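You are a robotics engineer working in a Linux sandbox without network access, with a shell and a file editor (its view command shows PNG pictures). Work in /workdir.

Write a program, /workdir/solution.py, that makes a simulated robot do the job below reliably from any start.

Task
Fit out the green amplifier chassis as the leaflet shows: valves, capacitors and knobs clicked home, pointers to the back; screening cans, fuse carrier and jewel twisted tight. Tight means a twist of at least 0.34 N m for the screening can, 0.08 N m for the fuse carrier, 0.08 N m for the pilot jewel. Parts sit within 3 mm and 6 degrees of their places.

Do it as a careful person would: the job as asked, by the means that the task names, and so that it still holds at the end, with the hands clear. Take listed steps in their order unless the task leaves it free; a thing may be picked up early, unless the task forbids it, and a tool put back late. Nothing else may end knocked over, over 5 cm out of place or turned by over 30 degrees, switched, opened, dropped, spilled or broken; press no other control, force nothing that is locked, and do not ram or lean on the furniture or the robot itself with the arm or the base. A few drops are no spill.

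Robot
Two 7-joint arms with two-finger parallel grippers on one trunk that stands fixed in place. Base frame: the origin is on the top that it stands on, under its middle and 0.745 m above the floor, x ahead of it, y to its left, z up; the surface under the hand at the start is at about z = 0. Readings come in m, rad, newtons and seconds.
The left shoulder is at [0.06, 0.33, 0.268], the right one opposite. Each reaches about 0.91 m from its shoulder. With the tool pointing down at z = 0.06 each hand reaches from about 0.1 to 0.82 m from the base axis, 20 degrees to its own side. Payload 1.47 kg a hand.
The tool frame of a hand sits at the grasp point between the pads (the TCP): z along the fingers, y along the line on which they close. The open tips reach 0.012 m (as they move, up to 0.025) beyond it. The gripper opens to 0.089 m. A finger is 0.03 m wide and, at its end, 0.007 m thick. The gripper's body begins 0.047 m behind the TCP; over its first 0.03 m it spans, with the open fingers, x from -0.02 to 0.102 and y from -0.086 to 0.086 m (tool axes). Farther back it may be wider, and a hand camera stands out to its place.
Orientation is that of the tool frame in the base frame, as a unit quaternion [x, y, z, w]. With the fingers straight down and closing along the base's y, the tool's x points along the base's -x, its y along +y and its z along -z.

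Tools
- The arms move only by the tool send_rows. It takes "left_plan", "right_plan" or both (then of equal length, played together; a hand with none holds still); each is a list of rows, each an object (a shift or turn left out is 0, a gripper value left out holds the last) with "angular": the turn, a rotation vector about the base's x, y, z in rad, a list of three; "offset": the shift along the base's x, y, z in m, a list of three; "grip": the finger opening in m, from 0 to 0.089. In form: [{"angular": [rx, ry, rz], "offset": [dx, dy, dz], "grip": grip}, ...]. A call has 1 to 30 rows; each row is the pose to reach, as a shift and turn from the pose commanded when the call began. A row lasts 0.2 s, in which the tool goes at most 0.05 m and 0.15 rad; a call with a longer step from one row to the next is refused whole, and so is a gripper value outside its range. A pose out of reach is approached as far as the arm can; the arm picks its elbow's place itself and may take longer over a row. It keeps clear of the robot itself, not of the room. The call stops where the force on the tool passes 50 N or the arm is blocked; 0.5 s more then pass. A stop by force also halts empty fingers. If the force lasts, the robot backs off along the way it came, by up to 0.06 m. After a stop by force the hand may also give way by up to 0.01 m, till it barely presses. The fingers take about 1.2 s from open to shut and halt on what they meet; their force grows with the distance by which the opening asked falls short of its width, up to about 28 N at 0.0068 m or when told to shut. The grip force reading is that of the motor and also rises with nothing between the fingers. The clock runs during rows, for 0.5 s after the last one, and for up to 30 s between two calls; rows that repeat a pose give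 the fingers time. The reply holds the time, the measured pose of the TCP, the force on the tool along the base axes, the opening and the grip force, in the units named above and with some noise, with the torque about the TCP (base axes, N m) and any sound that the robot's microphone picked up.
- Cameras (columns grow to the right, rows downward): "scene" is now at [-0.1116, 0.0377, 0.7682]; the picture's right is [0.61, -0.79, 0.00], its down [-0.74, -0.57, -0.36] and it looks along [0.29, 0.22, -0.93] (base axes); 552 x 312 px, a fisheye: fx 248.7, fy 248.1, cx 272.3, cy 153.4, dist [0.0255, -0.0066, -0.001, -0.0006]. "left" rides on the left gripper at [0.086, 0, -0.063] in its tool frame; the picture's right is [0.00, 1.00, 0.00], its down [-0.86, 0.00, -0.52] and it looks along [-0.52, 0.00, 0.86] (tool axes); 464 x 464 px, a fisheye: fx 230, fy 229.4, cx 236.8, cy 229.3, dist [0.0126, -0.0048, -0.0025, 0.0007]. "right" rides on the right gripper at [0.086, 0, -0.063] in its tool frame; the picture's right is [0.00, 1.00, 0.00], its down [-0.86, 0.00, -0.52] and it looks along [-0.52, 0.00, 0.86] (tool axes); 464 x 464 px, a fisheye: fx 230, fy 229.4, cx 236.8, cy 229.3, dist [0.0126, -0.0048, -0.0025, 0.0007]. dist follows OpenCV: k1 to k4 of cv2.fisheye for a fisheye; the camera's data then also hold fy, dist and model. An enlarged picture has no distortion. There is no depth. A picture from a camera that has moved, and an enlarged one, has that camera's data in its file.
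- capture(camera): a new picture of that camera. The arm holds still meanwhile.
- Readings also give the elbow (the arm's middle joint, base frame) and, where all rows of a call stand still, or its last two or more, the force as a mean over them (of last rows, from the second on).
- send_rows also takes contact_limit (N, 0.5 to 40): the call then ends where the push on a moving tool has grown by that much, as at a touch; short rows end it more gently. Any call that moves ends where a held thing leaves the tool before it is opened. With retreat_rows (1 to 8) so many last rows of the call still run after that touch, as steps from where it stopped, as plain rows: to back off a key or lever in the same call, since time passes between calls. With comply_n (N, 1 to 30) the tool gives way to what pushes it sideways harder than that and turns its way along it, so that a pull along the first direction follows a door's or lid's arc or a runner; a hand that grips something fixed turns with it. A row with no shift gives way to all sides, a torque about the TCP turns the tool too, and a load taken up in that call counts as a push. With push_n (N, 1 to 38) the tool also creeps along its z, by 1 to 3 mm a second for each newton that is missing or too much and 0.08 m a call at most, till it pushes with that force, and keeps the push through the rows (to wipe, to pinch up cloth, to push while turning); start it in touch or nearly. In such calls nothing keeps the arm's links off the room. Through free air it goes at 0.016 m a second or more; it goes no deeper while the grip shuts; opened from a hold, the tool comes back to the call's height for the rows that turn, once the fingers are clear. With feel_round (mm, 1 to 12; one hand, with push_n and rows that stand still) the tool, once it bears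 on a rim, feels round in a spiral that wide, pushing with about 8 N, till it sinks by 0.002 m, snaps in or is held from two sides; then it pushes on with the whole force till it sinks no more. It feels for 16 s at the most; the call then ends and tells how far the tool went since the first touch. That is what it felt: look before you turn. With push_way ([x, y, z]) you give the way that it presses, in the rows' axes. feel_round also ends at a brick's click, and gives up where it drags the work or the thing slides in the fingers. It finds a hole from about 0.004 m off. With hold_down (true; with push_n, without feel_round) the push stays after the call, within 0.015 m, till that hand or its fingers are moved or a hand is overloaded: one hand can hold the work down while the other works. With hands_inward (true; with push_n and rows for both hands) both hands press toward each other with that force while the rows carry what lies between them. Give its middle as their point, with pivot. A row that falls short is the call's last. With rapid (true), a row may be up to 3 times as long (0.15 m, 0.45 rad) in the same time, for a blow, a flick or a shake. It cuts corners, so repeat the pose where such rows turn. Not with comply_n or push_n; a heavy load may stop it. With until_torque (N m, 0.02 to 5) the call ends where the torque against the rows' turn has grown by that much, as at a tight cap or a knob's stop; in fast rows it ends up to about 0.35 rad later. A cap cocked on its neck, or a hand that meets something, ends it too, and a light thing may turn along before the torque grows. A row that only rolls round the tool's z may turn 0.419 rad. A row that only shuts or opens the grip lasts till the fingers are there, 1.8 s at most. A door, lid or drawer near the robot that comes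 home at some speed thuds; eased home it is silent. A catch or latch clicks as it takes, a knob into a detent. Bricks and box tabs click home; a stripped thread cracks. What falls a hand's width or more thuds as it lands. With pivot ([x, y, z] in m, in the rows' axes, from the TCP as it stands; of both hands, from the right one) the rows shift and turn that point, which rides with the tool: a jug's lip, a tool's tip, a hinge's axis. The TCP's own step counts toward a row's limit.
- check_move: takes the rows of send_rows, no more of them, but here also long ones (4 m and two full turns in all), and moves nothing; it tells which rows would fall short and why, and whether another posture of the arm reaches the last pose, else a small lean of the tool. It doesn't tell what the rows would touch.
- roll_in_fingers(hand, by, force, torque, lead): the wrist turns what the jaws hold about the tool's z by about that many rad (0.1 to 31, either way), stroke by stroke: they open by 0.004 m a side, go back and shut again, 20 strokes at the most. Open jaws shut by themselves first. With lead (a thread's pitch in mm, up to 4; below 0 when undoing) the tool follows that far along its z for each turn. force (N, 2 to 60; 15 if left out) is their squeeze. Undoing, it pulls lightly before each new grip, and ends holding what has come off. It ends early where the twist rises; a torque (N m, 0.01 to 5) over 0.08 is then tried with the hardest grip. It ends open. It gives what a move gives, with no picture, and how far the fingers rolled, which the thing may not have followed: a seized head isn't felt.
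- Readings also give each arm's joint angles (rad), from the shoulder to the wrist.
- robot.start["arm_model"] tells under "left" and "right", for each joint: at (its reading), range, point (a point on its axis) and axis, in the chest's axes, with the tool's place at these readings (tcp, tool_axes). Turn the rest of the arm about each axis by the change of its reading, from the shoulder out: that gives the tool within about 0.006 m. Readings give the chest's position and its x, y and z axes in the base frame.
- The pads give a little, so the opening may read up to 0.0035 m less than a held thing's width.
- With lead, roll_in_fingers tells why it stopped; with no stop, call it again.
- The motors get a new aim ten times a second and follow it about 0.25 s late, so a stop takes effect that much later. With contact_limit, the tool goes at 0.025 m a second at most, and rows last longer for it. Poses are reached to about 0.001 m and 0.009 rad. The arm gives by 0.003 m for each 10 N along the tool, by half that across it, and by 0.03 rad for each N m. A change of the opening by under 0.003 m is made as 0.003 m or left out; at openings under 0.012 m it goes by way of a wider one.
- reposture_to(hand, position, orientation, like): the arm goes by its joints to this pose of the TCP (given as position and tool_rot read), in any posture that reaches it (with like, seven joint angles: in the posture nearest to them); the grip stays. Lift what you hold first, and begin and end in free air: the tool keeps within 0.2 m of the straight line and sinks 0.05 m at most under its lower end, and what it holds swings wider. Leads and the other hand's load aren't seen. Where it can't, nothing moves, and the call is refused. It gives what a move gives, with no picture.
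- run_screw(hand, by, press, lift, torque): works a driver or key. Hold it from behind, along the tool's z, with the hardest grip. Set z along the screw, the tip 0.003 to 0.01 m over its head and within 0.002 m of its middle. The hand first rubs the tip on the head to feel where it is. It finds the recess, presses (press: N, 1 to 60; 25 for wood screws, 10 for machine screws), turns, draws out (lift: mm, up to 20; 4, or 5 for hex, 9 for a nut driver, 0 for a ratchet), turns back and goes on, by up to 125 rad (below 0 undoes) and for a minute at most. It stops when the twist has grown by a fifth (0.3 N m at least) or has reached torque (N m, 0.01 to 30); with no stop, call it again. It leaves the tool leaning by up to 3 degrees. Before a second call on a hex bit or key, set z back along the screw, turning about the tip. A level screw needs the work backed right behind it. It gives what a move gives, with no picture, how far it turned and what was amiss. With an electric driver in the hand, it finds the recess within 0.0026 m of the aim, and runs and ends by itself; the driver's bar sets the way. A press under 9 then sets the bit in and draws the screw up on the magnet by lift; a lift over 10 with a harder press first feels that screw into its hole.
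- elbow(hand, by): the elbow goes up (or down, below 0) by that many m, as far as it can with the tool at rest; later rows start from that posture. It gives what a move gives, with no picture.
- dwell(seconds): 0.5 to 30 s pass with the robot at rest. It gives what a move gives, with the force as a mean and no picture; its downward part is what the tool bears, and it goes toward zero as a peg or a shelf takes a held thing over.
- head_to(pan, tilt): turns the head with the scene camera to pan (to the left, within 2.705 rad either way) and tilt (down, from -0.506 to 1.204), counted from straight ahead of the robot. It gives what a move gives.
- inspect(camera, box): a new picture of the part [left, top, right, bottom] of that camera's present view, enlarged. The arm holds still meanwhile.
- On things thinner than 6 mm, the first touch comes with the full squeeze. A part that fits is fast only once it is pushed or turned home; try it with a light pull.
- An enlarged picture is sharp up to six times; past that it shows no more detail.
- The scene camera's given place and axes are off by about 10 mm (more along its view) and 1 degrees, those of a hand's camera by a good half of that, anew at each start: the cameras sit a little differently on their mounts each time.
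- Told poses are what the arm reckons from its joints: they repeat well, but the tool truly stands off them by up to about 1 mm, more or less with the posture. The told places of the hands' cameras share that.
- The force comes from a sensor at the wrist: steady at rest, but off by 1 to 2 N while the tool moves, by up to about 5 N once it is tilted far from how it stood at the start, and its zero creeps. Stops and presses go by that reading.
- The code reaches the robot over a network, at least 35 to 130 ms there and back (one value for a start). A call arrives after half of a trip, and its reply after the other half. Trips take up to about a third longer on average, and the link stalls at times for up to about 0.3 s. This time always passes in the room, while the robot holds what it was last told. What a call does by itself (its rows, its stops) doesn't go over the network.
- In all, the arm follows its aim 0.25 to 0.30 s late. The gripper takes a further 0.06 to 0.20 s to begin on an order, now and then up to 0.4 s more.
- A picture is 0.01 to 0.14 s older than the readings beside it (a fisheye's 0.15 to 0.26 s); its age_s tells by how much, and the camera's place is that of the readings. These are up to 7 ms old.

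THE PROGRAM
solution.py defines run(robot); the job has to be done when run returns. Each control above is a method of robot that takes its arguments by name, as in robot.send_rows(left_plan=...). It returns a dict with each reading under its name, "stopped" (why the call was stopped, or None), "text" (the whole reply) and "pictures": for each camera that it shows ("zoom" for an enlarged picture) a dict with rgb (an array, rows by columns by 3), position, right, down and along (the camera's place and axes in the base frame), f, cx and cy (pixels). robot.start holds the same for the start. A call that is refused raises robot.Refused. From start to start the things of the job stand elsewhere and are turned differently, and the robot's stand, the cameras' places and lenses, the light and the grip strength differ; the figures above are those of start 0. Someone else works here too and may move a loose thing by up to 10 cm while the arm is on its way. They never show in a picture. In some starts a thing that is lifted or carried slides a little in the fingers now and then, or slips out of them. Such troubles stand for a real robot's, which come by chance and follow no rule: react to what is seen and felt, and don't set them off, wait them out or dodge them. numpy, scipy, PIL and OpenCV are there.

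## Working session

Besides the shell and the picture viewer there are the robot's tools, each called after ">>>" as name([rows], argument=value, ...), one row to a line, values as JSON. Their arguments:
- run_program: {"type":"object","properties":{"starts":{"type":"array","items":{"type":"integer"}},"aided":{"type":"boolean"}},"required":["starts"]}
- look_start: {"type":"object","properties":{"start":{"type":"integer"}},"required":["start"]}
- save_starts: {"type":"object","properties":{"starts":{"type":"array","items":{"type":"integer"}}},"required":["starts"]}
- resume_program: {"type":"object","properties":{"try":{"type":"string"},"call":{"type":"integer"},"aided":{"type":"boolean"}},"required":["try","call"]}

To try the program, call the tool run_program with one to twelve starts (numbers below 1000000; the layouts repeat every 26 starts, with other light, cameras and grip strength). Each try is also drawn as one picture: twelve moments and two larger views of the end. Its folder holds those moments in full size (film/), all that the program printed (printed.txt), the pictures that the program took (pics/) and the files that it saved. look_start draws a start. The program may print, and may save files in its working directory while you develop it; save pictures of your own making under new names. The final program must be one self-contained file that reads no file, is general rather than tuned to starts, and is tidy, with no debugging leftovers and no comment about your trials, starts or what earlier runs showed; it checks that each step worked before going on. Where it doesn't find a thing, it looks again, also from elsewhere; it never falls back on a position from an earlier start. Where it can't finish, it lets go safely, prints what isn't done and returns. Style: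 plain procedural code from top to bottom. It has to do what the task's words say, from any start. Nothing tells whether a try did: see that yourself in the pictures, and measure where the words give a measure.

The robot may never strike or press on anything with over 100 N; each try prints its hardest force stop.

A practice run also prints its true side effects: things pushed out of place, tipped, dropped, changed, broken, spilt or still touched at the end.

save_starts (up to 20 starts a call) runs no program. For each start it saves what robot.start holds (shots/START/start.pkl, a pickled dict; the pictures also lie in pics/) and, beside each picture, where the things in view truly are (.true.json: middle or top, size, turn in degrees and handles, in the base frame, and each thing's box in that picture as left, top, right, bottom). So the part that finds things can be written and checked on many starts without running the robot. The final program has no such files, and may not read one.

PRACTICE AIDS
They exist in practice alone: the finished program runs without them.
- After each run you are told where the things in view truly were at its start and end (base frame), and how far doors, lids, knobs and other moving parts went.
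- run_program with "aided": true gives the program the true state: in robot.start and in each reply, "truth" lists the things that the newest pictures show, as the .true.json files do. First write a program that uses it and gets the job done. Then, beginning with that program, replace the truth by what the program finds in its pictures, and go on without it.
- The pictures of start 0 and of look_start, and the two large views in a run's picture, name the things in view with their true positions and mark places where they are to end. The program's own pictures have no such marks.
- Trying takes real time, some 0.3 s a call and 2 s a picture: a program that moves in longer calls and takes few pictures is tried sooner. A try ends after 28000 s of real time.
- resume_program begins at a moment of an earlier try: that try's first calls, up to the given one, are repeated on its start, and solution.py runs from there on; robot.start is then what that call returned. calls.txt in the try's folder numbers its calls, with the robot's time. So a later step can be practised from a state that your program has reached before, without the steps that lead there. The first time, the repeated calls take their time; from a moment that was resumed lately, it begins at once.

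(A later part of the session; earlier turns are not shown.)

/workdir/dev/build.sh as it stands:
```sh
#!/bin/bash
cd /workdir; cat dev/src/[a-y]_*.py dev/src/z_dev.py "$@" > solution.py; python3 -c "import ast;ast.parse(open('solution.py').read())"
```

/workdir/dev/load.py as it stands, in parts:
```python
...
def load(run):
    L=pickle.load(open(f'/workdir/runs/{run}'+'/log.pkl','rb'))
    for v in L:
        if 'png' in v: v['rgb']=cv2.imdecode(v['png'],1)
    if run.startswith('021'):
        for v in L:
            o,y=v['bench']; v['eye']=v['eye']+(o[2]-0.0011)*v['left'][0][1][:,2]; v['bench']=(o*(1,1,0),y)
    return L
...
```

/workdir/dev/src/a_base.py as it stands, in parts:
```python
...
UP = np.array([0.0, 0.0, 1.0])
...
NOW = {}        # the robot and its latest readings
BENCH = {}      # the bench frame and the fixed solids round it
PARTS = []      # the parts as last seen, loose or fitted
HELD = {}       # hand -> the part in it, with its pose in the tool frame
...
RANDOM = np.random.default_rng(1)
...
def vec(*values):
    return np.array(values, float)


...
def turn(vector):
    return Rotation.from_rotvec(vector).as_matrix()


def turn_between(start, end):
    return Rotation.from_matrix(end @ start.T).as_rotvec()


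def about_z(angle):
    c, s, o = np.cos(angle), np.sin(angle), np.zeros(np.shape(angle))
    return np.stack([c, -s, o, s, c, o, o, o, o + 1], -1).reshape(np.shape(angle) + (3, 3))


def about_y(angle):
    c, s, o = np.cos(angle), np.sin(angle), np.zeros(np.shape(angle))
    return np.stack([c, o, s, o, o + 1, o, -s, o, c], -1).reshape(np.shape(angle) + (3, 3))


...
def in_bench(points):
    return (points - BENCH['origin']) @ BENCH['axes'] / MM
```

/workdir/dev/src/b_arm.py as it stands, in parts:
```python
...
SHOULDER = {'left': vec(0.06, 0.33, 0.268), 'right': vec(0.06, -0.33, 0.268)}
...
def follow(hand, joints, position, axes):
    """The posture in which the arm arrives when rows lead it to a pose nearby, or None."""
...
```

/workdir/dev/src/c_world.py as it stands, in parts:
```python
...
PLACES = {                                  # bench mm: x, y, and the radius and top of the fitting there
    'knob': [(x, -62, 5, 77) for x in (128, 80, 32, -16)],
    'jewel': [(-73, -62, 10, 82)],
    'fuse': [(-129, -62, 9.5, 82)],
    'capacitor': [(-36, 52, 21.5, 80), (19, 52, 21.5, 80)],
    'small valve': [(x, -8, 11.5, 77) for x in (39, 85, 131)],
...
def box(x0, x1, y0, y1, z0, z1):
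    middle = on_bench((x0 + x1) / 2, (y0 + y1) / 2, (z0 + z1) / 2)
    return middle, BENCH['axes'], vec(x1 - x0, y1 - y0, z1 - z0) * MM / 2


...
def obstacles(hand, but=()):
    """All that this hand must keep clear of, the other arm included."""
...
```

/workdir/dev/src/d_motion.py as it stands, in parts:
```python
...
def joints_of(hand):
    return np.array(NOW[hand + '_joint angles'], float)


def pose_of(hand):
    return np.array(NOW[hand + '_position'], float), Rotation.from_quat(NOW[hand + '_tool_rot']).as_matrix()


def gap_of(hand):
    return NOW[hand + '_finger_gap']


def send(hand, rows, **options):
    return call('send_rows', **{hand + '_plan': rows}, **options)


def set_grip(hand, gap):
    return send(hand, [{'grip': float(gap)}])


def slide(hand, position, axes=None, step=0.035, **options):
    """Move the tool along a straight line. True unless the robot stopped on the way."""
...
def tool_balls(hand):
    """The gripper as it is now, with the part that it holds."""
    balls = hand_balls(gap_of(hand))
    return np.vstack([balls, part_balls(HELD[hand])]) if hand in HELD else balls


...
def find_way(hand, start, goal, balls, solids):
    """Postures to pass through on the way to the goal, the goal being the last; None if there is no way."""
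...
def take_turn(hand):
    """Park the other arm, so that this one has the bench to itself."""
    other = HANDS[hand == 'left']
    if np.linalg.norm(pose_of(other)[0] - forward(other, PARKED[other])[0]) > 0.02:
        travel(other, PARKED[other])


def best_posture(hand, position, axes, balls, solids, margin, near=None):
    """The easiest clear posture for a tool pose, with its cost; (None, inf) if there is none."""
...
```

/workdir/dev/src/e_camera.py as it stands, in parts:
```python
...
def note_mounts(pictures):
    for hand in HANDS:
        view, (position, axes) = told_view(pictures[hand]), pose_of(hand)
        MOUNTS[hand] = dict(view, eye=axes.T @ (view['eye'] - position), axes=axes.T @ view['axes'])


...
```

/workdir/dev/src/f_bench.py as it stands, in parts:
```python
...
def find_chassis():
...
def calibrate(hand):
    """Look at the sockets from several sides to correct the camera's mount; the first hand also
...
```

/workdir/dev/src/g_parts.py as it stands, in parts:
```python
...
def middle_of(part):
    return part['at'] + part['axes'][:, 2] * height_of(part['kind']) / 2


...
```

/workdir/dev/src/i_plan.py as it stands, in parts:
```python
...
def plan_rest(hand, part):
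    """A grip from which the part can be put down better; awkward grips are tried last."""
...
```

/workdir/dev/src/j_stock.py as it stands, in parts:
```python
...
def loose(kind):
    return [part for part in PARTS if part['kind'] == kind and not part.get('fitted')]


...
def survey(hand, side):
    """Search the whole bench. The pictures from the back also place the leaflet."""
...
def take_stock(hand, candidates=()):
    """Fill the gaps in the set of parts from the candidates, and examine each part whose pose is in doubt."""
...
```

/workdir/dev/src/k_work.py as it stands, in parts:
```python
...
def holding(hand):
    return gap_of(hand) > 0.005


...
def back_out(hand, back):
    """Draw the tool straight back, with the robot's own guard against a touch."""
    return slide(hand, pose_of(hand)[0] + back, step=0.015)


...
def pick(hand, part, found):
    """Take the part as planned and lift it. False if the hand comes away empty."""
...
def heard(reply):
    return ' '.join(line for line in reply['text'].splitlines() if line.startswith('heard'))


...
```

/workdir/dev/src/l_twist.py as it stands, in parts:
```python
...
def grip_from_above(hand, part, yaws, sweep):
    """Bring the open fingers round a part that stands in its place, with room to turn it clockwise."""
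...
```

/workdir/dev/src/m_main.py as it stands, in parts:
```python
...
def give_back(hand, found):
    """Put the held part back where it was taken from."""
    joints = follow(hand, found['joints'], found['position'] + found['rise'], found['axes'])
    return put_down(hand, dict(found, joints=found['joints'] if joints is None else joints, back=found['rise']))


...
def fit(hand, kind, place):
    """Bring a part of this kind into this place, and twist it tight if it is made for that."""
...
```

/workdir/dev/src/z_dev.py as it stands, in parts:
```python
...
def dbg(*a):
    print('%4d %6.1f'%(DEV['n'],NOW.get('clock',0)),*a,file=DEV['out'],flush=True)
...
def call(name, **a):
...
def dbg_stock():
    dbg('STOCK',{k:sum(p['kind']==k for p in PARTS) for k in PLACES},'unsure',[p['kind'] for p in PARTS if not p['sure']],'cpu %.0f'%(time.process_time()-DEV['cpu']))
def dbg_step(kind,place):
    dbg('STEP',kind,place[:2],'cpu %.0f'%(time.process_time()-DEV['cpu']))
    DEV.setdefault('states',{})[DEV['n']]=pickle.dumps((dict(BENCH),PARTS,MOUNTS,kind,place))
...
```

```bash
cd /workdir; cat dev/src/k_work.py dev/src/l_twist.py dev/src/m_main.py dev/src/z_dev.py
```

```text
# ---------------------------------------------------------------- handling

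ENTRY = {                                   # mm above its seat at which a part first meets its fitting
    'knob': 13, 'jewel': 18, 'fuse': 19, 'capacitor': 18, 'small valve': 8, 'can': 63, 'black valve': 14,
    'brown valve': 14,
}
TWISTED = {                                 # mm above its seat under which it rests when it is ready to be turned
    'jewel': 7, 'fuse': 8, 'can': 6,
}


def holding(hand):
    return gap_of(hand) > 0.005


def carried(hand):
    return in_base(HELD[hand], *pose_of(hand))


def grip_to(hand, gap):
    if abs(gap_of(hand) - gap) > 0.002:
        set_grip(hand, gap)


def back_out(hand, back):
    """Draw the tool straight back, with the robot's own guard against a touch."""
    return slide(hand, pose_of(hand)[0] + back, step=0.015)


def lift(hand, back):
    """Raise what the hand holds into free air: straight up if there is room, or else the way the hand came."""
    (position, axes), solids = pose_of(hand), obstacles(hand)
    for rise in (0.07 * UP, 0.045 * UP, back + 0.02 * UP, back):
        joints = follow(hand, joints_of(hand), position + rise, axes)
        way = position + np.linspace(0.3, 1, 6)[:, None] * rise
        if (joints is not None and arm_room(hand, joints[None], tool_balls(hand), solids)[0] > 0.005
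                and room_for(way, axes, hand_balls(gap_of(hand)), solids).min() > 0):
            break
    slide(hand, position + min(0.012, rise[2]) * UP, step=0.006)
    slide(hand, position + rise, step=0.015)
    return rise


def shift_of(hand, part):
    """How far the part lies from where it was seen, judged from just before it; None if it is not there."""
    view = close_view(hand, part)
    if not view or outline(view, part) is None:
        return np.zeros(3)
    fit = rate([view], refine([view], part, (0.003, 0.003, 0.0003, 0.01, 0.01, 0.1)))
    shift = middle_of(fit) - middle_of(part)
    dbg_fit('before', fit, [view], shift=shift)
    telling = 0 if part['kind'] == 'knob' else 2
    if (fit['colour'] > 0.4 and fit['sharp'] > 0.55 and np.linalg.norm(shift) < 0.003
            and fit['axes'][:, telling] @ part['axes'][:, telling] > 0.99):
        return 0.5 * shift
    return None


def pick(hand, part, found):
    """Take the part as planned and lift it. False if the hand comes away empty."""
    position, axes, back = found['position'], found['axes'], found['back']
    grip_to(hand, found['gap'])
    if not go_and_settle(hand, found['joints'], (position + back, axes)):
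        return False
    shift = shift_of(hand, part)
    if shift is None:
        if np.linalg.norm(part.get('doubted', np.inf) - middle_of(part)) > 0.003:
            part.update(examined=False, doubted=middle_of(part))
            return False
        shift = np.zeros(3)
    part['examined'] = False
    if not slide(hand, position + shift, axes, step=0.02, contact_limit=6):
        dbg('  touched on the way in', (pose_of(hand)[0] - position - shift) / MM, NOW[hand + '_ft_force'])
        if np.linalg.norm(pose_of(hand)[0] - position - shift) > 0.002:
            back_out(hand, position + back - pose_of(hand)[0])
            return False
    set_grip(hand, 0)
    dbg('  gripped %.1f of %.1f' % (gap_of(hand) / MM, found['width'] / MM), NOW[hand + '_ft_force'], 'off', (pose_of(hand)[0] - position - shift) / MM)
    if not -0.004 < gap_of(hand) - found['width'] < 0.003:
        set_grip(hand, max(found['gap'], gap_of(hand) + 0.006))
        back_out(hand, back)
        return False
    HELD[hand] = dict(found['held'], width=found['width'], seen=part)
    forget(part)
    found['rise'] = lift(hand, back)
    return still_held(hand)


def still_held(hand):
    """Whether the part is still in the hand. If it is not, it is noted as lying somewhere below."""
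    if holding(hand):
        return True
    print('The %s slipped out of the fingers.' % HELD[hand]['kind'])
    part = carried(hand)
    lying = placed(part['kind'], middle_of(part), about_y(np.pi / 2))
    leave(hand, dict(lying, at=lying['at'] + (floor_under(lying['at']) - corners_of(lying)[:, 2].min()) * UP))
    call('dwell', seconds=2)
    return False


def leave(hand, pose, **state):
    """Note that the held part now has this pose."""
    part = HELD.pop(hand)['seen']
    part.update(at=pose['at'], axes=pose['axes'], **state)
    PARTS.append(part)
    return part


def let_go(hand, back, **state):
    pose = carried(hand)
    set_grip(hand, min(0.089, HELD[hand]['width'] + LET_GO))
    part = leave(hand, pose, **state)
    back_out(hand, back)
    return part


def check_hold(hand):
    """Look at the part in the hand, and correct its pose there if it has slid in the fingers."""
    part, axes = carried(hand), pose_of(hand)[1]
    view = close_view(hand, part)
    if not view:
        return
    fit = rate([view], refine([view], part, (0.004, 0.0005, 0.004, 0.02, 0.15, 0.02), axes=axes))
    dbg_fit('in hand', fit, [view], was=rate([view], part), axes=axes)


def put_down(hand, put):
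    """Carry the held part to where the plan puts it, lower it till it touches and let it go."""
    position, axes, back = put['position'], put['axes'], put['back']
    arrived = travel(hand, put['joints'], (position + back, axes))
    if not still_held(hand) or not arrived:
        return False
    slide(hand, position + 0.012 * UP, axes, step=0.015)
    slide(hand, position - 0.003 * UP, axes, step=0.003, contact_limit=3)
    dbg('  put down', (pose_of(hand)[0] - position) / MM, NOW[hand + '_ft_force'])
    if still_held(hand):
        let_go(hand, back)
    return True


def press(hand, force, **options):
    """Push straight down with this force for a moment. True if something was heard to snap home."""
    reply = send(hand, [{'offset': [0, 0, 0]}] * 8, push_n=force, push_way=[0, 0, -1], **options)
    dbg('  press', force, 'at', in_bench(carried(hand)['at']).round(1) if hand in HELD else '', NOW[hand + '_ft_force'], reply['stopped'] or '', heard(reply))
    return 'snap' in heard(reply)


def heard(reply):
    return ' '.join(line for line in reply['text'].splitlines() if line.startswith('heard'))


def push_home(hand, goal):
    """Push the held part from just over its fitting into it. True once it has snapped in, or for a part
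    that is twisted, once it lies deep enough."""
    kind = goal['kind']

    def height():
        return (carried(hand)['at'] - goal['at'])[2] / MM

    for _ in range(8):
        before = height()
        if press(hand, 6, comply_n=1):
            return True
        if before - height() < 1.5 or not holding(hand):
            break
    if kind in TWISTED:
        return height() < TWISTED[kind]
    return holding(hand) and (press(hand, 14, comply_n=1) or press(hand, 26) or press(hand, 26))


def insert(hand, put):
    """Bring the held part over its place and into it. False, with the part still held or lost, if it fails."""
    goal = put['goal']
    arrived = go_and_settle(hand, put['joints'], (put['position'] + put['back'], put['axes']))
    if not still_held(hand) or not arrived:
        return False
    check_hold(hand)
    for attempt in range(7):
        position, axes = tool_for(HELD[hand], goal)
        aside = 0.002 * about_z(2.1 * attempt + (attempt > 3)) @ unit(axes[:, 0] * (1, 1, 0)) * (attempt > 0)
        over = position + aside + (ENTRY[goal['kind']] + 4) * MM * UP
        slide(hand, over, axes, step=0.012)
        if push_home(hand, goal):
            return True
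        if not still_held(hand):
            return False
        slide(hand, vec(*pose_of(hand)[0][:2], over[2]), step=0.01)
    slide(hand, put['position'] + put['back'], put['axes'], step=0.015)
    return False


# ---------------------------------------------------------------- twisting

TWIST_GRIP = {'jewel': 5, 'fuse': 21, 'can': 55}        # mm up the part at which the fingertips hold it


def grip_from_above(hand, part, yaws, sweep):
    """Bring the open fingers round a part that stands in its place, with room to turn it clockwise."""
    width = 2 * max(radius for radius, _, _ in HULLS[part['kind']]) * MM
    position = part['at'] + (TWIST_GRIP[part['kind']] * MM + fingertip(width)) * UP
    balls, solids, ways = hand_balls(width + 0.008), obstacles(hand, [part]), []
    for yaw in yaws:
        axes = about_z(BENCH['yaw'] + yaw) @ about_y(np.pi)
        way = way_in(hand, position, axes, balls, solids, [0.05 * UP])
        if way:
            joints = way['joints'] + np.linspace(0, sweep, 7)[:, None] * JOINT_SIGN[hand] * np.eye(7)[6]
            if within_limits(joints).all():
                room = room_for(position, axes @ about_z(vec(0, sweep)), balls, solids).min()
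                ways.append(dict(way, cost=way['cost'] - 100 * min(room, 0.005)))
    if not ways:
        return False
    way = min(ways, key=lambda way: way['cost'])
    grip_to(hand, width + 0.008)
    if not travel(hand, way['joints'], (position + way['back'], way['axes'])):
        return False
    if slide(hand, position, way['axes'], step=0.02, contact_limit=6):
        set_grip(hand, 0)
        dbg('  gripped for the twist %.1f of %.1f' % (gap_of(hand) / MM, width / MM), NOW[hand + '_ft_force'], joints_of(hand))
        if abs(gap_of(hand) - width) < 0.003:
            return True
        set_grip(hand, width + 0.008)
    back_out(hand, way['back'])
    return False


def screw_in(hand, part):
    """Roll the jewel or the fuse carrier in the fingers until the twist rises."""
    if not grip_from_above(hand, part, np.arange(12) * np.pi / 6, 1.0):
        return False
    tight = False
    for _ in range(5):
        reply = call('roll_in_fingers', hand=hand, by=8.0, lead=1.5, torque=0.12, force=15)
        dbg('  roll', in_bench(pose_of(hand)[0]).round(1), reply['text'].split('chest axes')[-1][60:].replace('\n', ' | ')[-200:])
        tight = 'twist' in reply['text']
        if tight:
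            break
    back_out(hand, 0.05 * UP)
    return tight


def twist_can(hand, part):
    """Turn the can clockwise, in steps that get finer, until the torque is well over what is asked."""
    for _ in range(3):
        if not grip_from_above(hand, part, np.radians([45, 225, 35, 215, 55, 235]), 1.75):
            return False
        zero, turned, torque = NOW[hand + '_torque'][2], 0, 0
        while turned < 1.8 and torque < 0.45:
            step = 0.35 if turned < 1 else 0.08 if torque < 0.12 else 0.025
            rows = [{'angular': [0, 0, -step * k / 3]} for k in (1, 2, 3, 3)]
            reply = send(hand, rows, **({'push_n': 5} if torque < 0.12 else {}))
            turned, torque = turned + step, NOW[hand + '_torque'][2] - zero
            dbg('  twist %.2f %.2f' % (turned, torque), in_bench(pose_of(hand)[0]).round(1), NOW[hand + '_ft_force'], reply['stopped'] or '', heard(reply))
            if reply['stopped']:
                break
        set_grip(hand, 0.038)
        back_out(hand, 0.05 * UP)
        if torque >= 0.45:
            return True
    return False


# ---------------------------------------------------------------- the job

ORDER = ('knob', 'jewel', 'fuse', 'capacitor', 'small valve', 'can', 'black valve', 'brown valve')


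def give_back(hand, found):
    """Put the held part back where it was taken from."""
    joints = follow(hand, found['joints'], found['position'] + found['rise'], found['axes'])
    return put_down(hand, dict(found, joints=found['joints'] if joints is None else joints, back=found['rise']))


def move_aside(hand, part, found):
    dbg('  rest plan', part['kind'], in_bench(middle_of(part)).round(), 'cost %.1f' % found['cost'], '->', in_bench(middle_of(found['put']['goal'])).round(), found['put']['goal']['axes'][:, 2].round(1))
    part['moves'] = part.get('moves', 0) + 1
    if pick(hand, part, found) and not put_down(hand, found['put']) and hand in HELD:
        give_back(hand, found)


def choose(hand, parts, place):
    """The part to take next and the plan for it: into the place if that is easy enough, or else to a
    better spot on the bench."""
    plans = [(part, plan_fit(hand, part, place)) for part in parts if part['sure'] or part.get('moves', 0) > 1]
    plans = [(found['cost'] - 1.5 * part.get('moves', 0), part, dict(found, fits=True)) for part, found in plans if found]
    if min([cost for cost, _, _ in plans], default=np.inf) > 2.2:
        others = [(part, plan_rest(hand, part)) for part in parts]
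        plans += [(1.5 + 0.5 * found['cost'] + part.get('moves', 0), part, found) for part, found in others if found]
    return min(plans, key=lambda option: option[0], default=(0, None, None))[1:]


def fit(hand, kind, place):
    """Bring a part of this kind into this place, and twist it tight if it is made for that."""
    sides = [UP, unit(on_bench(0, -500, 1000) - on_bench(0, 0, 0))]
    for _ in range(12):
        take_stock(hand)
        while not loose(kind) and sides:
            take_stock(hand, survey(hand, sides.pop(0)))
        part, found = choose(hand, loose(kind), place)
        if hand in HELD or not found:
            return False
        if not found.get('fits'):
            move_aside(hand, part, found)
            continue
        dbg('  fit plan', in_bench(middle_of(part)).round(), 'cost %.1f' % found['cost'], 'lean %.0f' % np.degrees(np.arccos(-found['held']['axes'][2, 2])))
        if not pick(hand, part, found):
            continue
        if insert(hand, found['put']):
            let_go(hand, found['put']['back'], fitted=True, examined=True)
            part.update(at=on_bench(*place[:2], part['at'][2] / MM), axes=found['put']['goal']['axes'])
            if kind not in TWISTED:
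                return True
            return twist_can(hand, part) if kind == 'can' else screw_in(hand, part)
        if hand in HELD:
            give_back(hand, found)
    return False


def run(robot):
    NOW.update(robot.start, robot=robot)
    note_mounts(robot.start['pictures'])
    hand = 'left'
    if not find_chassis():
        print('Nothing is done: the chassis was not found.')
        return
    take_turn(hand)
    if not (calibrate(hand) or calibrate(hand)):
        print('Nothing is done: the sockets could not be measured.')
        return
    take_stock(hand, survey(hand, UP))
    dbg_stock()
    for part in [part for part in PARTS if part['kind'] in ORDER[3:] and in_bench(part['at'])[1] > 85
                 and abs(in_bench(part['at'])[0]) < 200]:
        found = plan_rest(hand, part)
        if found:
            move_aside(hand, part, found)
            take_stock(hand)
    undone = []
    for kind in ORDER:
        for place in PLACES[kind]:
            dbg_step(kind, place)
            if not fit(hand, kind, place):
                undone.append(kind)
                dbg('FAILED', kind)
    travel(hand, PARKED[hand])
    print('Not done: ' + ', '.join(undone) if undone else 'All parts are fitted.')
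import pickle, time, traceback
np.set_printoptions(precision=2, suppress=True, linewidth=170)
LOG=[]; DEV={'n':0,'out':open('dbg.txt','w'),'ims':[],'cpu':time.process_time()}
KIND={'pointer knob':'knob','pilot jewel':'jewel','fuse carrier':'fuse','tall can capacitor':'capacitor','small glass valve':'small valve','screening can':'can','black-footed valve':'black valve','brown-footed valve':'brown valve'}
def dbg(*a):
    print('%4d %6.1f'%(DEV['n'],NOW.get('clock',0)),*a,file=DEV['out'],flush=True)
_call=call
def call(name, **a):
    q0={h:joints_of(h) for h in HANDS}; DEV['n']+=1
    try: r=_call(name,**a)
    except Exception as e:
        dbg('REFUSED',name,str(e)[:200]); raise
    if name=='reposture_to':
        h=a['hand']; err=np.abs(joints_of(h)-a['like']).max()
        if err>0.5 or r['stopped']: dbg('  SWING %s dq %.2f err %.2f'%(h,np.abs(q0[h]-a['like']).max(),err),(1000*(pose_of(h)[0]-a['position'])).round(1),r['stopped'] or '')
    elif r.get('stopped'): dbg('  STOP',name,r['stopped'][:160])
    if heard(r) and 'push_n' not in a: dbg('  HEARD',name,heard(r))
    return r
def dbg_keep(view,tag,**k):
    if view is None: return None
    v={a:b for a,b in view.items() if a!='rgb'}; v.update(k); v['tag']=tag; v['png']=cv2.imencode('.png',view['rgb'])[1]; v['truth']=NOW.get('truth'); v['clock']=NOW['clock']; v['n']=DEV['n']
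    for h in HANDS: v[h]=(pose_of(h),joints_of(h),gap_of(h))
    v['bench']=(BENCH['origin'],BENCH['yaw']); v['solids']=dict(BENCH['solids']); v['parts']=[dict(p) for p in PARTS]; v['held']=dict(HELD.get('left',{}))
    v['mounts']={h:{a:b for a,b in m.items() if a!='rgb'} for h,m in MOUNTS.items()}; LOG.append(v); return view
def dbg_pictures(pictures,wides):
    for p,c in pictures: dbg_keep(p,'tile',point=c)
    for w in wides: dbg_keep(w,'wide')
    dbg('survey',len(pictures),'tiles; leaflet','leaflet foot' in BENCH['solids'])
def dbg_err(p,axes=None):
    T=[t for t in NOW.get('truth') or [] if KIND.get(t['name'])==p['kind']]
    m=middle_of(p)+(p['axes'][:,0]*0.0023 if p['kind']=='knob' else 0)
    if not T: return ''
    t=min(T,key=lambda t:np.linalg.norm(m-t['centre'])); e=(m-t['centre'])/MM
    return 'err %s tilt %.0f/%d'%((e if axes is None else e@axes).round(1),np.degrees(np.arccos(p['axes'][2,2].clip(-1,1))),t['tilt'])
def dbg_fit(tag,fit,views,shift=None,was=None,axes=None):
    s='  %s %s %s sc %.0f col %.2f sh %.2f %s'%(tag,fit['kind'],in_bench(middle_of(fit)).round(),fit['score'],fit['colour'],fit['sharp'],dbg_err(fit,axes))
    if shift is not None: s+=' shift %s'%(shift/MM).round(1)
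    if was is not None: s+=' | moved %s rot %s was sh %.2f %s'%(((middle_of(fit)-middle_of(was))@axes/MM).round(1),np.degrees(turn_between(was['axes'],fit['axes'])@axes).round(1),was['sharp'],dbg_err(was,axes))
    dbg(s); w=views[-1]; im=w['rgb'].copy()
    for p,c in ((was,(0,255,255)),(fit,(255,255,0))):
        o=p and outline(w,p)
        if o:
            for u in project(w,o[0]): cv2.circle(im,tuple(np.int32(u*16).tolist()),10,c,-1,cv2.LINE_AA,4)
    cv2.putText(im,'%d %s'%(DEV['n'],tag),(3,18),0,0.6,(255,255,0),1,cv2.LINE_AA); DEV['ims'].append((DEV['n'],tag,cv2.imencode('.jpg',im[:,:,::-1])[1]))
def dbg_stock():
    dbg('STOCK',{k:sum(p['kind']==k for p in PARTS) for k in PLACES},'unsure',[p['kind'] for p in PARTS if not p['sure']],'cpu %.0f'%(time.process_time()-DEV['cpu']))
def dbg_step(kind,place):
    dbg('STEP',kind,place[:2],'cpu %.0f'%(time.process_time()-DEV['cpu']))
    DEV.setdefault('states',{})[DEV['n']]=pickle.dumps((dict(BENCH),PARTS,MOUNTS,kind,place))
_run=run
def run(robot):
    try: _run(robot)
    except Exception:
        dbg(traceback.format_exc()); print(traceback.format_exc()[-400:])
    finally:
        pickle.dump(LOG,open('log.pkl','wb')); pickle.dump(DEV['ims'],open('ims.pkl','wb')); pickle.dump(DEV.get('states'),open('states.pkl','wb'))
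```

```bash
cd /workdir; cat dev/load.py; cat dev/rep.py; ls runs | tail -5; head -c 1500 runs/022_start4/calls.txt; grep -c REFUSED runs/022_start*/dbg.txt; grep -h REFUSED runs/022_start*/dbg.txt | cut -c13- | sort | uniq -c
```

```text
import glob,pickle,json,sys,time
exec(''.join(open(f).read() for f in sorted(glob.glob('/workdir/dev/src/[a-y]_*.py'))))
np.set_printoptions(precision=3,suppress=True,linewidth=170)
def std_bench(s): set_bench(vec(0.4555,0.2494,0)+(0.0355*vec(1,1,0) if s%26==2 else 0),np.radians(-135))
def load(run):
    L=pickle.load(open(f'/workdir/runs/{run}'+'/log.pkl','rb'))
    for v in L:
        if 'png' in v: v['rgb']=cv2.imdecode(v['png'],1)
    if run.startswith('021'):
        for v in L:
            o,y=v['bench']; v['eye']=v['eye']+(o[2]-0.0011)*v['left'][0][1][:,2]; v['bench']=(o*(1,1,0),y)
    return L
def montage(ims,cols,out='/workdir/dev/v.png',scale=1):
    ims=[cv2.resize(np.ascontiguousarray(i),None,fx=scale,fy=scale,interpolation=cv2.INTER_AREA) if scale!=1 else i for i in ims]
    h=max(i.shape[0] for i in ims); w=max(i.shape[1] for i in ims); M=np.zeros((-(-len(ims)//cols)*h,cols*w,3),np.uint8)
    for k,i in enumerate(ims): r,c=divmod(k,cols); M[r*h:r*h+i.shape[0],c*w:c*w+i.shape[1]]=i if i.ndim==3 else i[...,None]
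    cv2.imwrite(out,M[:,:,::-1])
def draw_solid(im,v,solid,col=(255,255,0)):
    m,ax,h=solid
    if len(h)==3:
        import itertools
        for a in range(3):
            for s in itertools.product((1,-1),repeat=2):
                P=np.zeros((12,3)); P[:,a]=np.linspace(-1,1,12); P[:,[i for i in range(3) if i!=a]]=s; P=m+(P*h)@ax.T
                if ((P-v['eye'])@v['axes'][:,2]>0.02).all(): cv2.polylines(im,[(project(v,P)*16).astype(np.int32)],False,col,1,cv2.LINE_AA,4)
    else:
        t=np.linspace(0,6.3,40)
        for s in (1,-1):
            P=m+np.c_[h[0]*np.cos(t),h[0]*np.sin(t),s*h[1]+0*t]@ax.T
            if ((P-v['eye'])@v['axes'][:,2]>0.02).all(): cv2.polylines(im,[(project(v,P)*16).astype(np.int32)],False,col,1,cv2.LINE_AA,4)
def ray(v,uv):
    x=(uv[0]-v['cx'])/v['f']; y=(uv[1]-v['cy'])/v.get('fy',v['f']) if v.get('model') else (uv[1]-v['cy'])/v['f']
    if v.get('model'):
        td=np.hypot(x,y); t=td
        for _ in range(8): t=td/np.polyval([*v['dist'][::-1],1],t*t)
        return v['axes']@vec(np.sin(t)*x/td,np.sin(t)*y/td,np.cos(t))
    return v['axes']@unit(vec(x,y,1))
def tri(*obs):
    M=np.zeros((3,3)); b=np.zeros(3)
    for v,uv in obs: d=ray(v,uv); Q=np.eye(3)-np.outer(d,d); M+=Q; b+=Q@v['eye']
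    P=np.linalg.solve(M,b); return in_bench(P).round(1),round(1000*max(np.linalg.norm(np.cross(P-v['eye'],ray(v,uv))) for v,uv in obs),1)
def onz(v,uv,z):
    d=ray(v,uv); return in_bench(v['eye']+d*(z*MM+BENCH['origin'][2]-v['eye'][2])/d[2]).round(1)
def plane(v,P0,ex,ey,xr,yr,res,tick=20):
    xs=np.arange(xr[0],xr[1],res); ys=np.arange(yr[1],yr[0],-res); X,Y=np.meshgrid(xs,ys)
    P=BENCH['origin']+((vec(*P0)+X[...,None]*vec(*ex)+Y[...,None]*vec(*ey))*MM)@BENCH['axes'].T
    im=sample(v['rgb'],project(v,P)).copy()
    for x in np.arange(np.ceil(xr[0]/tick)*tick,xr[1],tick):
        c=int((x-xr[0])/res); cv2.putText(im,'%d'%x,(c+2,12),0,0.36,(255,255,0))
        for y in np.arange(np.ceil(yr[0]/tick)*tick,yr[1],tick):
            r=int((yr[1]-y)/res); cv2.circle(im,(c,r),1,(255,255,0),-1)
            if x<xr[0]+tick: cv2.putText(im,'%d'%y,(2,r-2),0,0.36,(255,255,0))
    return im
KIND={'pointer knob':'knob','pilot jewel':'jewel','fuse carrier':'fuse','tall can capacitor':'capacitor','small glass valve':'small valve','screening can':'can','black-footed valve':'black valve','brown-footed valve':'brown valve'}
def enter(v):
    """restore NOW and BENCH for a logged picture"""
    set_bench(*v['bench'])
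    for h in HANDS:
        (p,R),q,g=v[h]; NOW[h+'_position']=p; NOW[h+'_tool_rot']=Rotation.from_matrix(R).as_quat(); NOW[h+'_joint angles']=q; NOW[h+'_finger_gap']=g
        if 'mounts' in v: MOUNTS[h]=dict(v['mounts'][h],rgb=np.zeros((464,464,3),np.uint8))
    if 'gripper' not in v: v['gripper']=gripper_solids(v.get('hand','left'))
    return v
def overlay(view,parts,cols=((255,255,0),(0,255,255),(255,0,255)),txt=None):
    im=view['rgb'].copy()
    for p,c in zip(parts,list(cols)+[(255,255,0)]*30):
        o=outline(view,p)
        if o is None: continue
        for u in project(view,o[0]): cv2.circle(im,tuple(np.int32(u*16).tolist()),10,c,-1,cv2.LINE_AA,4)
    if txt:
        for k,t in enumerate(txt.split('\n')): cv2.putText(im,t,(3,16+17*k),0,0.55,(255,255,255),1,cv2.LINE_AA)
    return im
def dbg(*a,**k): pass
dbg_keep=dbg_fit=dbg_pictures=dbg_stock=dbg_step=dbg
def restore(v):
    enter(v); BENCH['solids']=dict(v['solids']); PARTS[:]=[dict(p) for p in v['parts']]; HELD.clear()
    if v.get('held'): HELD['left']=v['held']
    return v
def at_call(run,n):
    L=load(run); return restore([v for v in L if v['n']<=n and v['tag']=='close'][-1])
def rooms(hand,Q,balls,thr=0.035):
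    S=obstacles(hand); names=list(BENCH['solids'])+['o1','o2','o3']+[p['kind'] for p in PARTS for _ in part_solids(p)]; out={}
    for n,s in zip(names,S):
        r=arm_room(hand,Q,balls,[s]); r0=arm_room(hand,Q,balls,[rod(vec(5,5,5),vec(5,5,6),0.1)])
        if r.min()<min(thr,r0.min()-1e-6): out[n]=(round(r.min()*1000),int(r.argmin()))
    out['self/table']=(round(r0.min()*1000),int(r0.argmin())); return out
import sys,re
f='/workdir/runs/%s/dbg.txt'%sys.argv[1]; a=int(sys.argv[2]) if len(sys.argv)>2 else 0; b=int(sys.argv[3]) if len(sys.argv)>3 else 1e9; full=len(sys.argv)>4
out=[]; last=None
def nums(s): return [float(x) for x in re.findall(r'-?\d+\.?\d*(?:e-?\d+)?',s)]
for l in open(f):
    try: n=int(l[:4])
    except: out.append(l.rstrip()); continue
    if not a<=n<=b: continue
    t=re.sub(r'\s+',' ',l[11:].strip()).replace('[ ','[').replace('. ',' ').replace('.]',']')
    k=t.split()[0]
    if not full:
        if k in('examine','before'):
            e=re.search(r'err \[(.*?)\]',t); sh=float(re.search(r'sh (\S+)',t)[1])
            if t.startswith('examine 0') and sh>0.7: continue
            if sh>0.7 and (not e or max(map(abs,nums(e[1])))<1.6) and not t.startswith('examine 3'): continue
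        if k=='STOP' and 'changed by as much' in t: continue
        if k=='gripped' and 'twist' not in t:
            v=nums(t)
            if abs(v[0]-v[1])<1.5 and max(map(abs,v[2:5]))<3: continue
        if k=='gripped' and 'twist' in t: t=t[:40]
        if k=='in':
            e=re.findall(r'err \[(.*?)\] tilt (\d+)/(\d+)',t)
            if not e or (max(map(abs,nums(e[-1][0])))<2.5 and int(e[-1][2])<3): continue
        if k=='roll' and 'twist' not in t or (k=='STOP' and 'twist at' in t) or 'for the twist' in t: continue
        if k=='put' and max(map(abs,nums(t)))<3: continue
    if k=='press':
        v=nums(t); s='%d:%.1f%s'%(v[0],v[3],'*' if 'snap' in t else '')+(' '+t[t.rindex(']')+1:] if t[t.rindex(']')+1:].replace('heard: snap','').strip() else '')
        if v[0]>20 and len(v)>6: s+='(%.0f %.0f F%.0f %.0f)'%(v[1],v[2],v[4],v[5])
        if last=='press': out[-1]+=' '+s; continue
        t='press (%.1f %.1f) '%(v[1],v[2])+s
    if k=='twist':
        v=nums(t); s='%.2f:%.2f'%(v[0],v[1])
        if not full and last=='twist':
            out[-1]=' '.join(out[-1].split()[:2]+out[-1].split()[2:][-7:])+' '+s; continue
        if not full: t='twist '+s
    if k=='REFUSED' and last==k: out[-1]+='+'; continue
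    if k=='roll': t=re.sub(r'\].*?fingers','] ',t)[:110]
    if k=='STEP': t=t[:t.index('cpu')]
    if not full and k in('fit','press','rest') and out and len(out[-1])<130 and last in('STEP','fit','rest'): out[-1]+=' | '+t[:170].replace('plan ',''); last=k; continue
    out.append('%d %s'%(n,t[:170])); last=k
print('\n'.join(out))
021_start6
022_start0
022_start10
022_start21
022_start4
1 1.4 s head_to
2 1.5 s capture
3 4.2 s reposture_to
4 5.8 s reposture_to
5 6.8 s dwell
6 7.0 s capture
7 7.2 s inspect
8 7.3 s inspect
9 8.8 s reposture_to
10 9.9 s dwell
11 10.0 s inspect
12 10.1 s inspect
13 12.4 s reposture_to
14 13.5 s dwell
15 13.6 s inspect
16 16.8 s reposture_to
17 17.9 s dwell
18 17.9 s inspect
19 18.1 s inspect
20 19.4 s reposture_to
21 20.5 s dwell
22 20.6 s inspect
23 20.7 s inspect
24 23.4 s reposture_to
25 24.4 s dwell
26 24.6 s inspect
27 24.7 s inspect
28 29.2 s reposture_to
29 30.3 s dwell
30 30.4 s inspect
31 30.5 s inspect
32 33.5 s reposture_to
33 34.6 s dwell
34 34.7 s inspect
35 34.8 s inspect
36 34.9 s inspect
37 35.0 s inspect
38 35.2 s inspect
39 35.3 s capture
40 37.4 s reposture_to
41 38.5 s dwell
42 38.6 s inspect
43 38.7 s inspect
44 38.8 s inspect
45 38.9 s inspect
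46 39.0 s inspect
47 39.1 s capture
48 41.3 s reposture_to
49 42.4 s dwell
50 42.5 s inspect
51 42.6 s inspect
52 42.7 s inspect
53 42.8 s inspect
54 42.9 s capture
55 44.8 s reposture_to
56 45.9 s dwell
57 46.0 s inspect
58 46.1 s inspect
59 46.2 s inspect
60 46.3 s inspect
61 46.4 s inspect
62 46.5 s inspect
63 46.6 s capture
64 48.8 s reposture_to
65 49.9 s dwell
66 50.0 s inspect
67 50.1 s inspect
68 50.2 s inspect
69 50.4 s inspect
70 50.5 s inspect
71 50.6 s inspect
72 50.7 s capture
73 53.4 s reposture_to
74 54.5 s dwell
75 54.6 s inspect
76 54.7 s inspect
77 54.8 s inspect
78 54.9 s inspect
79 55.0 s inspect
80 55.1 s capture
81 57.9 s reposture_to
82 59.0 s dwruns/022_start0/dbg.txt:45
runs/022_start10/dbg.txt:33
runs/022_start21/dbg.txt:56
runs/022_start4/dbg.txt:103
    237 REFUSED reposture_to it found no way there; nothing moved
```

```bash
cd /workdir; cat > dev/exp1.py <<'EOF'

import os
SW=[]
_swing=swing
def swing(hand,joints,pose=None):
    q0=joints_of(hand); ok=_swing(hand,joints,pose)
    SW.append(dict(n=DEV['n'],q0=q0,q=joints,ok=ok,q1=joints_of(hand),gap=gap_of(hand),held={k:v for k,v in HELD.get(hand,{}).items() if k!='seen'},depth=DEV.get('depth',0),hand=hand,np=len(DEV.setdefault('P',[]))))
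    return ok
def bisect(hand,q,depth=0):
    DEV['depth']=depth
    if swing(hand,q): return True
    if depth>=4: return False
    return bisect(hand,(joints_of(hand)+q)/2,depth+1) and bisect(hand,q,depth+1)
def wander(hand,count,zr,margin):
    DEV.setdefault('P',[]).append(pickle.dumps((dict(BENCH),PARTS,joints_of('right'))))
    n=0; t0=time.time()
    while n<count and time.time()-t0<600:
        a=RANDOM.uniform(-1.9,1.2); d=RANDOM.uniform(0.1,0.6) if RANDOM.random()<0.6 else RANDOM.uniform(0.1,0.3)
        p=SHOULDER[hand]*(1,1,0)+vec(d*np.cos(a),d*np.sin(a),RANDOM.uniform(*zr))
        if not(-330<in_bench(p)[1]<200): continue
        b=RANDOM.uniform(0,6.3); R=turn(vec(np.cos(b),np.sin(b),0)*RANDOM.uniform(0,1.15))@about_z(RANDOM.uniform(0,6.3))@about_y(np.pi)
        balls,solids=tool_balls(hand),obstacles(hand)
        q,c=best_posture(hand,p,R,balls,solids,margin,joints_of(hand))
        if q is None: continue
        way=find_way(hand,joints_of(hand),q,balls,solids)
        if way is None: continue
        n+=1
        for w in way:
            if not bisect(hand,w):
                DEV['depth']=9
                p0,R0=pose_of(hand); up=follow(hand,joints_of(hand),p0+0.004*UP,R0)
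                if up is not None and not swing(hand,up):
                    dbg('stuck at the start')
                    for k in range(3):
                        up=follow(hand,joints_of(hand),pose_of(hand)[0]+0.03*UP,R0)
                        slide(hand,pose_of(hand)[0]+0.02*UP,contact_limit=8)
                        if up is not None and swing(hand,up): break
                break
        if hand in HELD and not holding(hand): dbg('lost'); return
def can_yaw(hand,part):
    r=call('capture',camera=hand); T=[t for t in NOW.get('truth') or [] if t['name']=='screening can']
    if not T: return None
    t=min(T,key=lambda t:np.linalg.norm(middle_of(part)-t['centre'])); return {k:t[k] for k in t if k in('yaw','turn','tilt')},round(t['centre'][2]*1000,1)
def twist_can(hand,part):
    mode=DEV['mode']=DEV.get('mode',START%3)+1
    mode%=3
    for rep in range(3):
        if not grip_from_above(hand,part,np.radians([45,225,35,215,55,235]),1.75): dbg('no grip'); return False
        dbg('MODE',mode,'rep',rep,can_yaw(hand,part),'grip',NOW[hand+'_grasp_force']); zero=NOW[hand+'_torque'][2]; R0=pose_of(hand)[1]
        if mode==0: r=send(hand,[{'angular':[0,0,-0.125*k]} for k in range(1,15)],push_n=5,until_torque=0.42)
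        elif mode==1: r=call('roll_in_fingers',hand=hand,by=2.5,force=40,torque=0.42)
        else: r=send(hand,[{'angular':[0,0,-0.25*k]} for k in range(1,8)],until_torque=0.42,**({'push_n':5} if rep==0 else {}))
        dbg('  ->',round(turn_between(R0,pose_of(hand)[1])[2],2),'tq %.2f'%(NOW[hand+'_torque'][2]-zero),NOW[hand+'_ft_force'],r['stopped'],heard(r),can_yaw(hand,part), r['text'].split('chest axes')[-1][60:].replace('\n',' | ')[-160:] if mode==1 else '')
        set_grip(hand,0.038); dbg('  open',can_yaw(hand,part)); back_out(hand,0.05*UP)
    return True
START=int(os.getcwd().rstrip('/').split('start')[-1]) if 'start' in os.getcwd() else -1
def _run(robot):
    NOW.update(robot.start,robot=robot); note_mounts(robot.start['pictures']); hand='left'
    global START
    if START<0: START=int(abs(robot.start['left_position'][0])*1e4)%7; print('no start in cwd',os.getcwd())
    find_chassis(); take_turn(hand); calibrate(hand)
    try:
        if START==0:
            BENCH['solids']['all parts']=box(-520,520,-260,260,0,100); wander(hand,250,(0.13,0.35),0.008); return
        take_stock(hand,survey(hand,UP)); dbg_stock()
        if START==1: wander(hand,200,(0.03,0.16),0.006)
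        elif START in(3,8):
            for part in loose('capacitor' if START==3 else 'knob'):
                found=plan_rest(hand,part)
                if found and pick(hand,part,found): wander(hand,200,(0.04,0.2),0.006); give_back(hand,found); break
        else:
            for place in PLACES['can']: dbg_step('can',place); dbg(fit(hand,'can',place))
    finally:
        pickle.dump((SW,DEV.get('P')),open('sw.pkl','wb'))
EOF
dev/build.sh dev/exp1.py; grep -n "cwd\|Traceback" runs/022_start0/printed.txt | head -3; ls runs/022_start0 | head -20; python3 - <<'EOF'
import json
print(json.load(open('/workdir/shots/0/pics/000_scene.true.json'))[:1] if True else '')
EOF
```

```text
calls.txt
dbg.txt
film
film.png
ims.pkl
log.pkl
pics
printed.txt
solution.py
states.pkl
Traceback (most recent call last):
  File "<stdin>", line 2, in <module>
KeyError: slice(None, 1, None)
```

```bash
cd /workdir; python3 - <<'EOF'
import pickle,json
d={}
for s in range(26):
    S=pickle.load(open(f'shots/{s}/start.pkl','rb')); d[s]=(*S['left_position'],*S['right_position'],round(float(S['pictures']['scene']['f']),1))
print(len(set(d.values())),d[0],d[1])
open('dev/which.py','w').write('WHICH=%r\ndef which(S): return min(WHICH,key=lambda s:np.abs(np.r_[S["left_position"],S["right_position"],S["pictures"]["scene"]["f"]]-WHICH[s]).sum())\n'%d)
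T=json.load(open('/workdir/shots/0/pics/000_scene.true.json')); print(type(T),list(T)[:5]); 
for k in T:
    if isinstance(T[k],list): print([t for t in T[k] if 'can' in str(t.get('name'))][:1])
EOF
python3 - <<'EOF'
s=open('/workdir/dev/exp1.py').read()
s=s.replace("START=int(os.getcwd().rstrip('/').split('start')[-1]) if 'start' in os.getcwd() else -1\n","")
s=s.replace("    if START<0: START=int(abs(robot.start['left_position'][0])*1e4)%7; print('no start in cwd',os.getcwd())\n","    START=which(robot.start); print('start',START)\n")
open('/workdir/dev/exp1.py','w').write(s)
EOF
dev/build.sh dev/which.py dev/exp1.py
```

```text
26 (0.398, 0.3792, 0.3616, 0.4981, 0.0335, 0.2948, 248.7) (0.3623, 0.5289, 0.3719, 0.462, 0.0206, 0.3419, 248.7)
<class 'dict'> ['time_s', 'things']
[{'name': 'screening can', 'centre': [0.593, 0.18, 0.021], 'size': [0.029, 0.029, 0.069], 'yaw': 55.0, 'tilt': 79, 'foot_top_z': [-0.006, 0.048], 'box': [339, 67, 355, 79]}]
```

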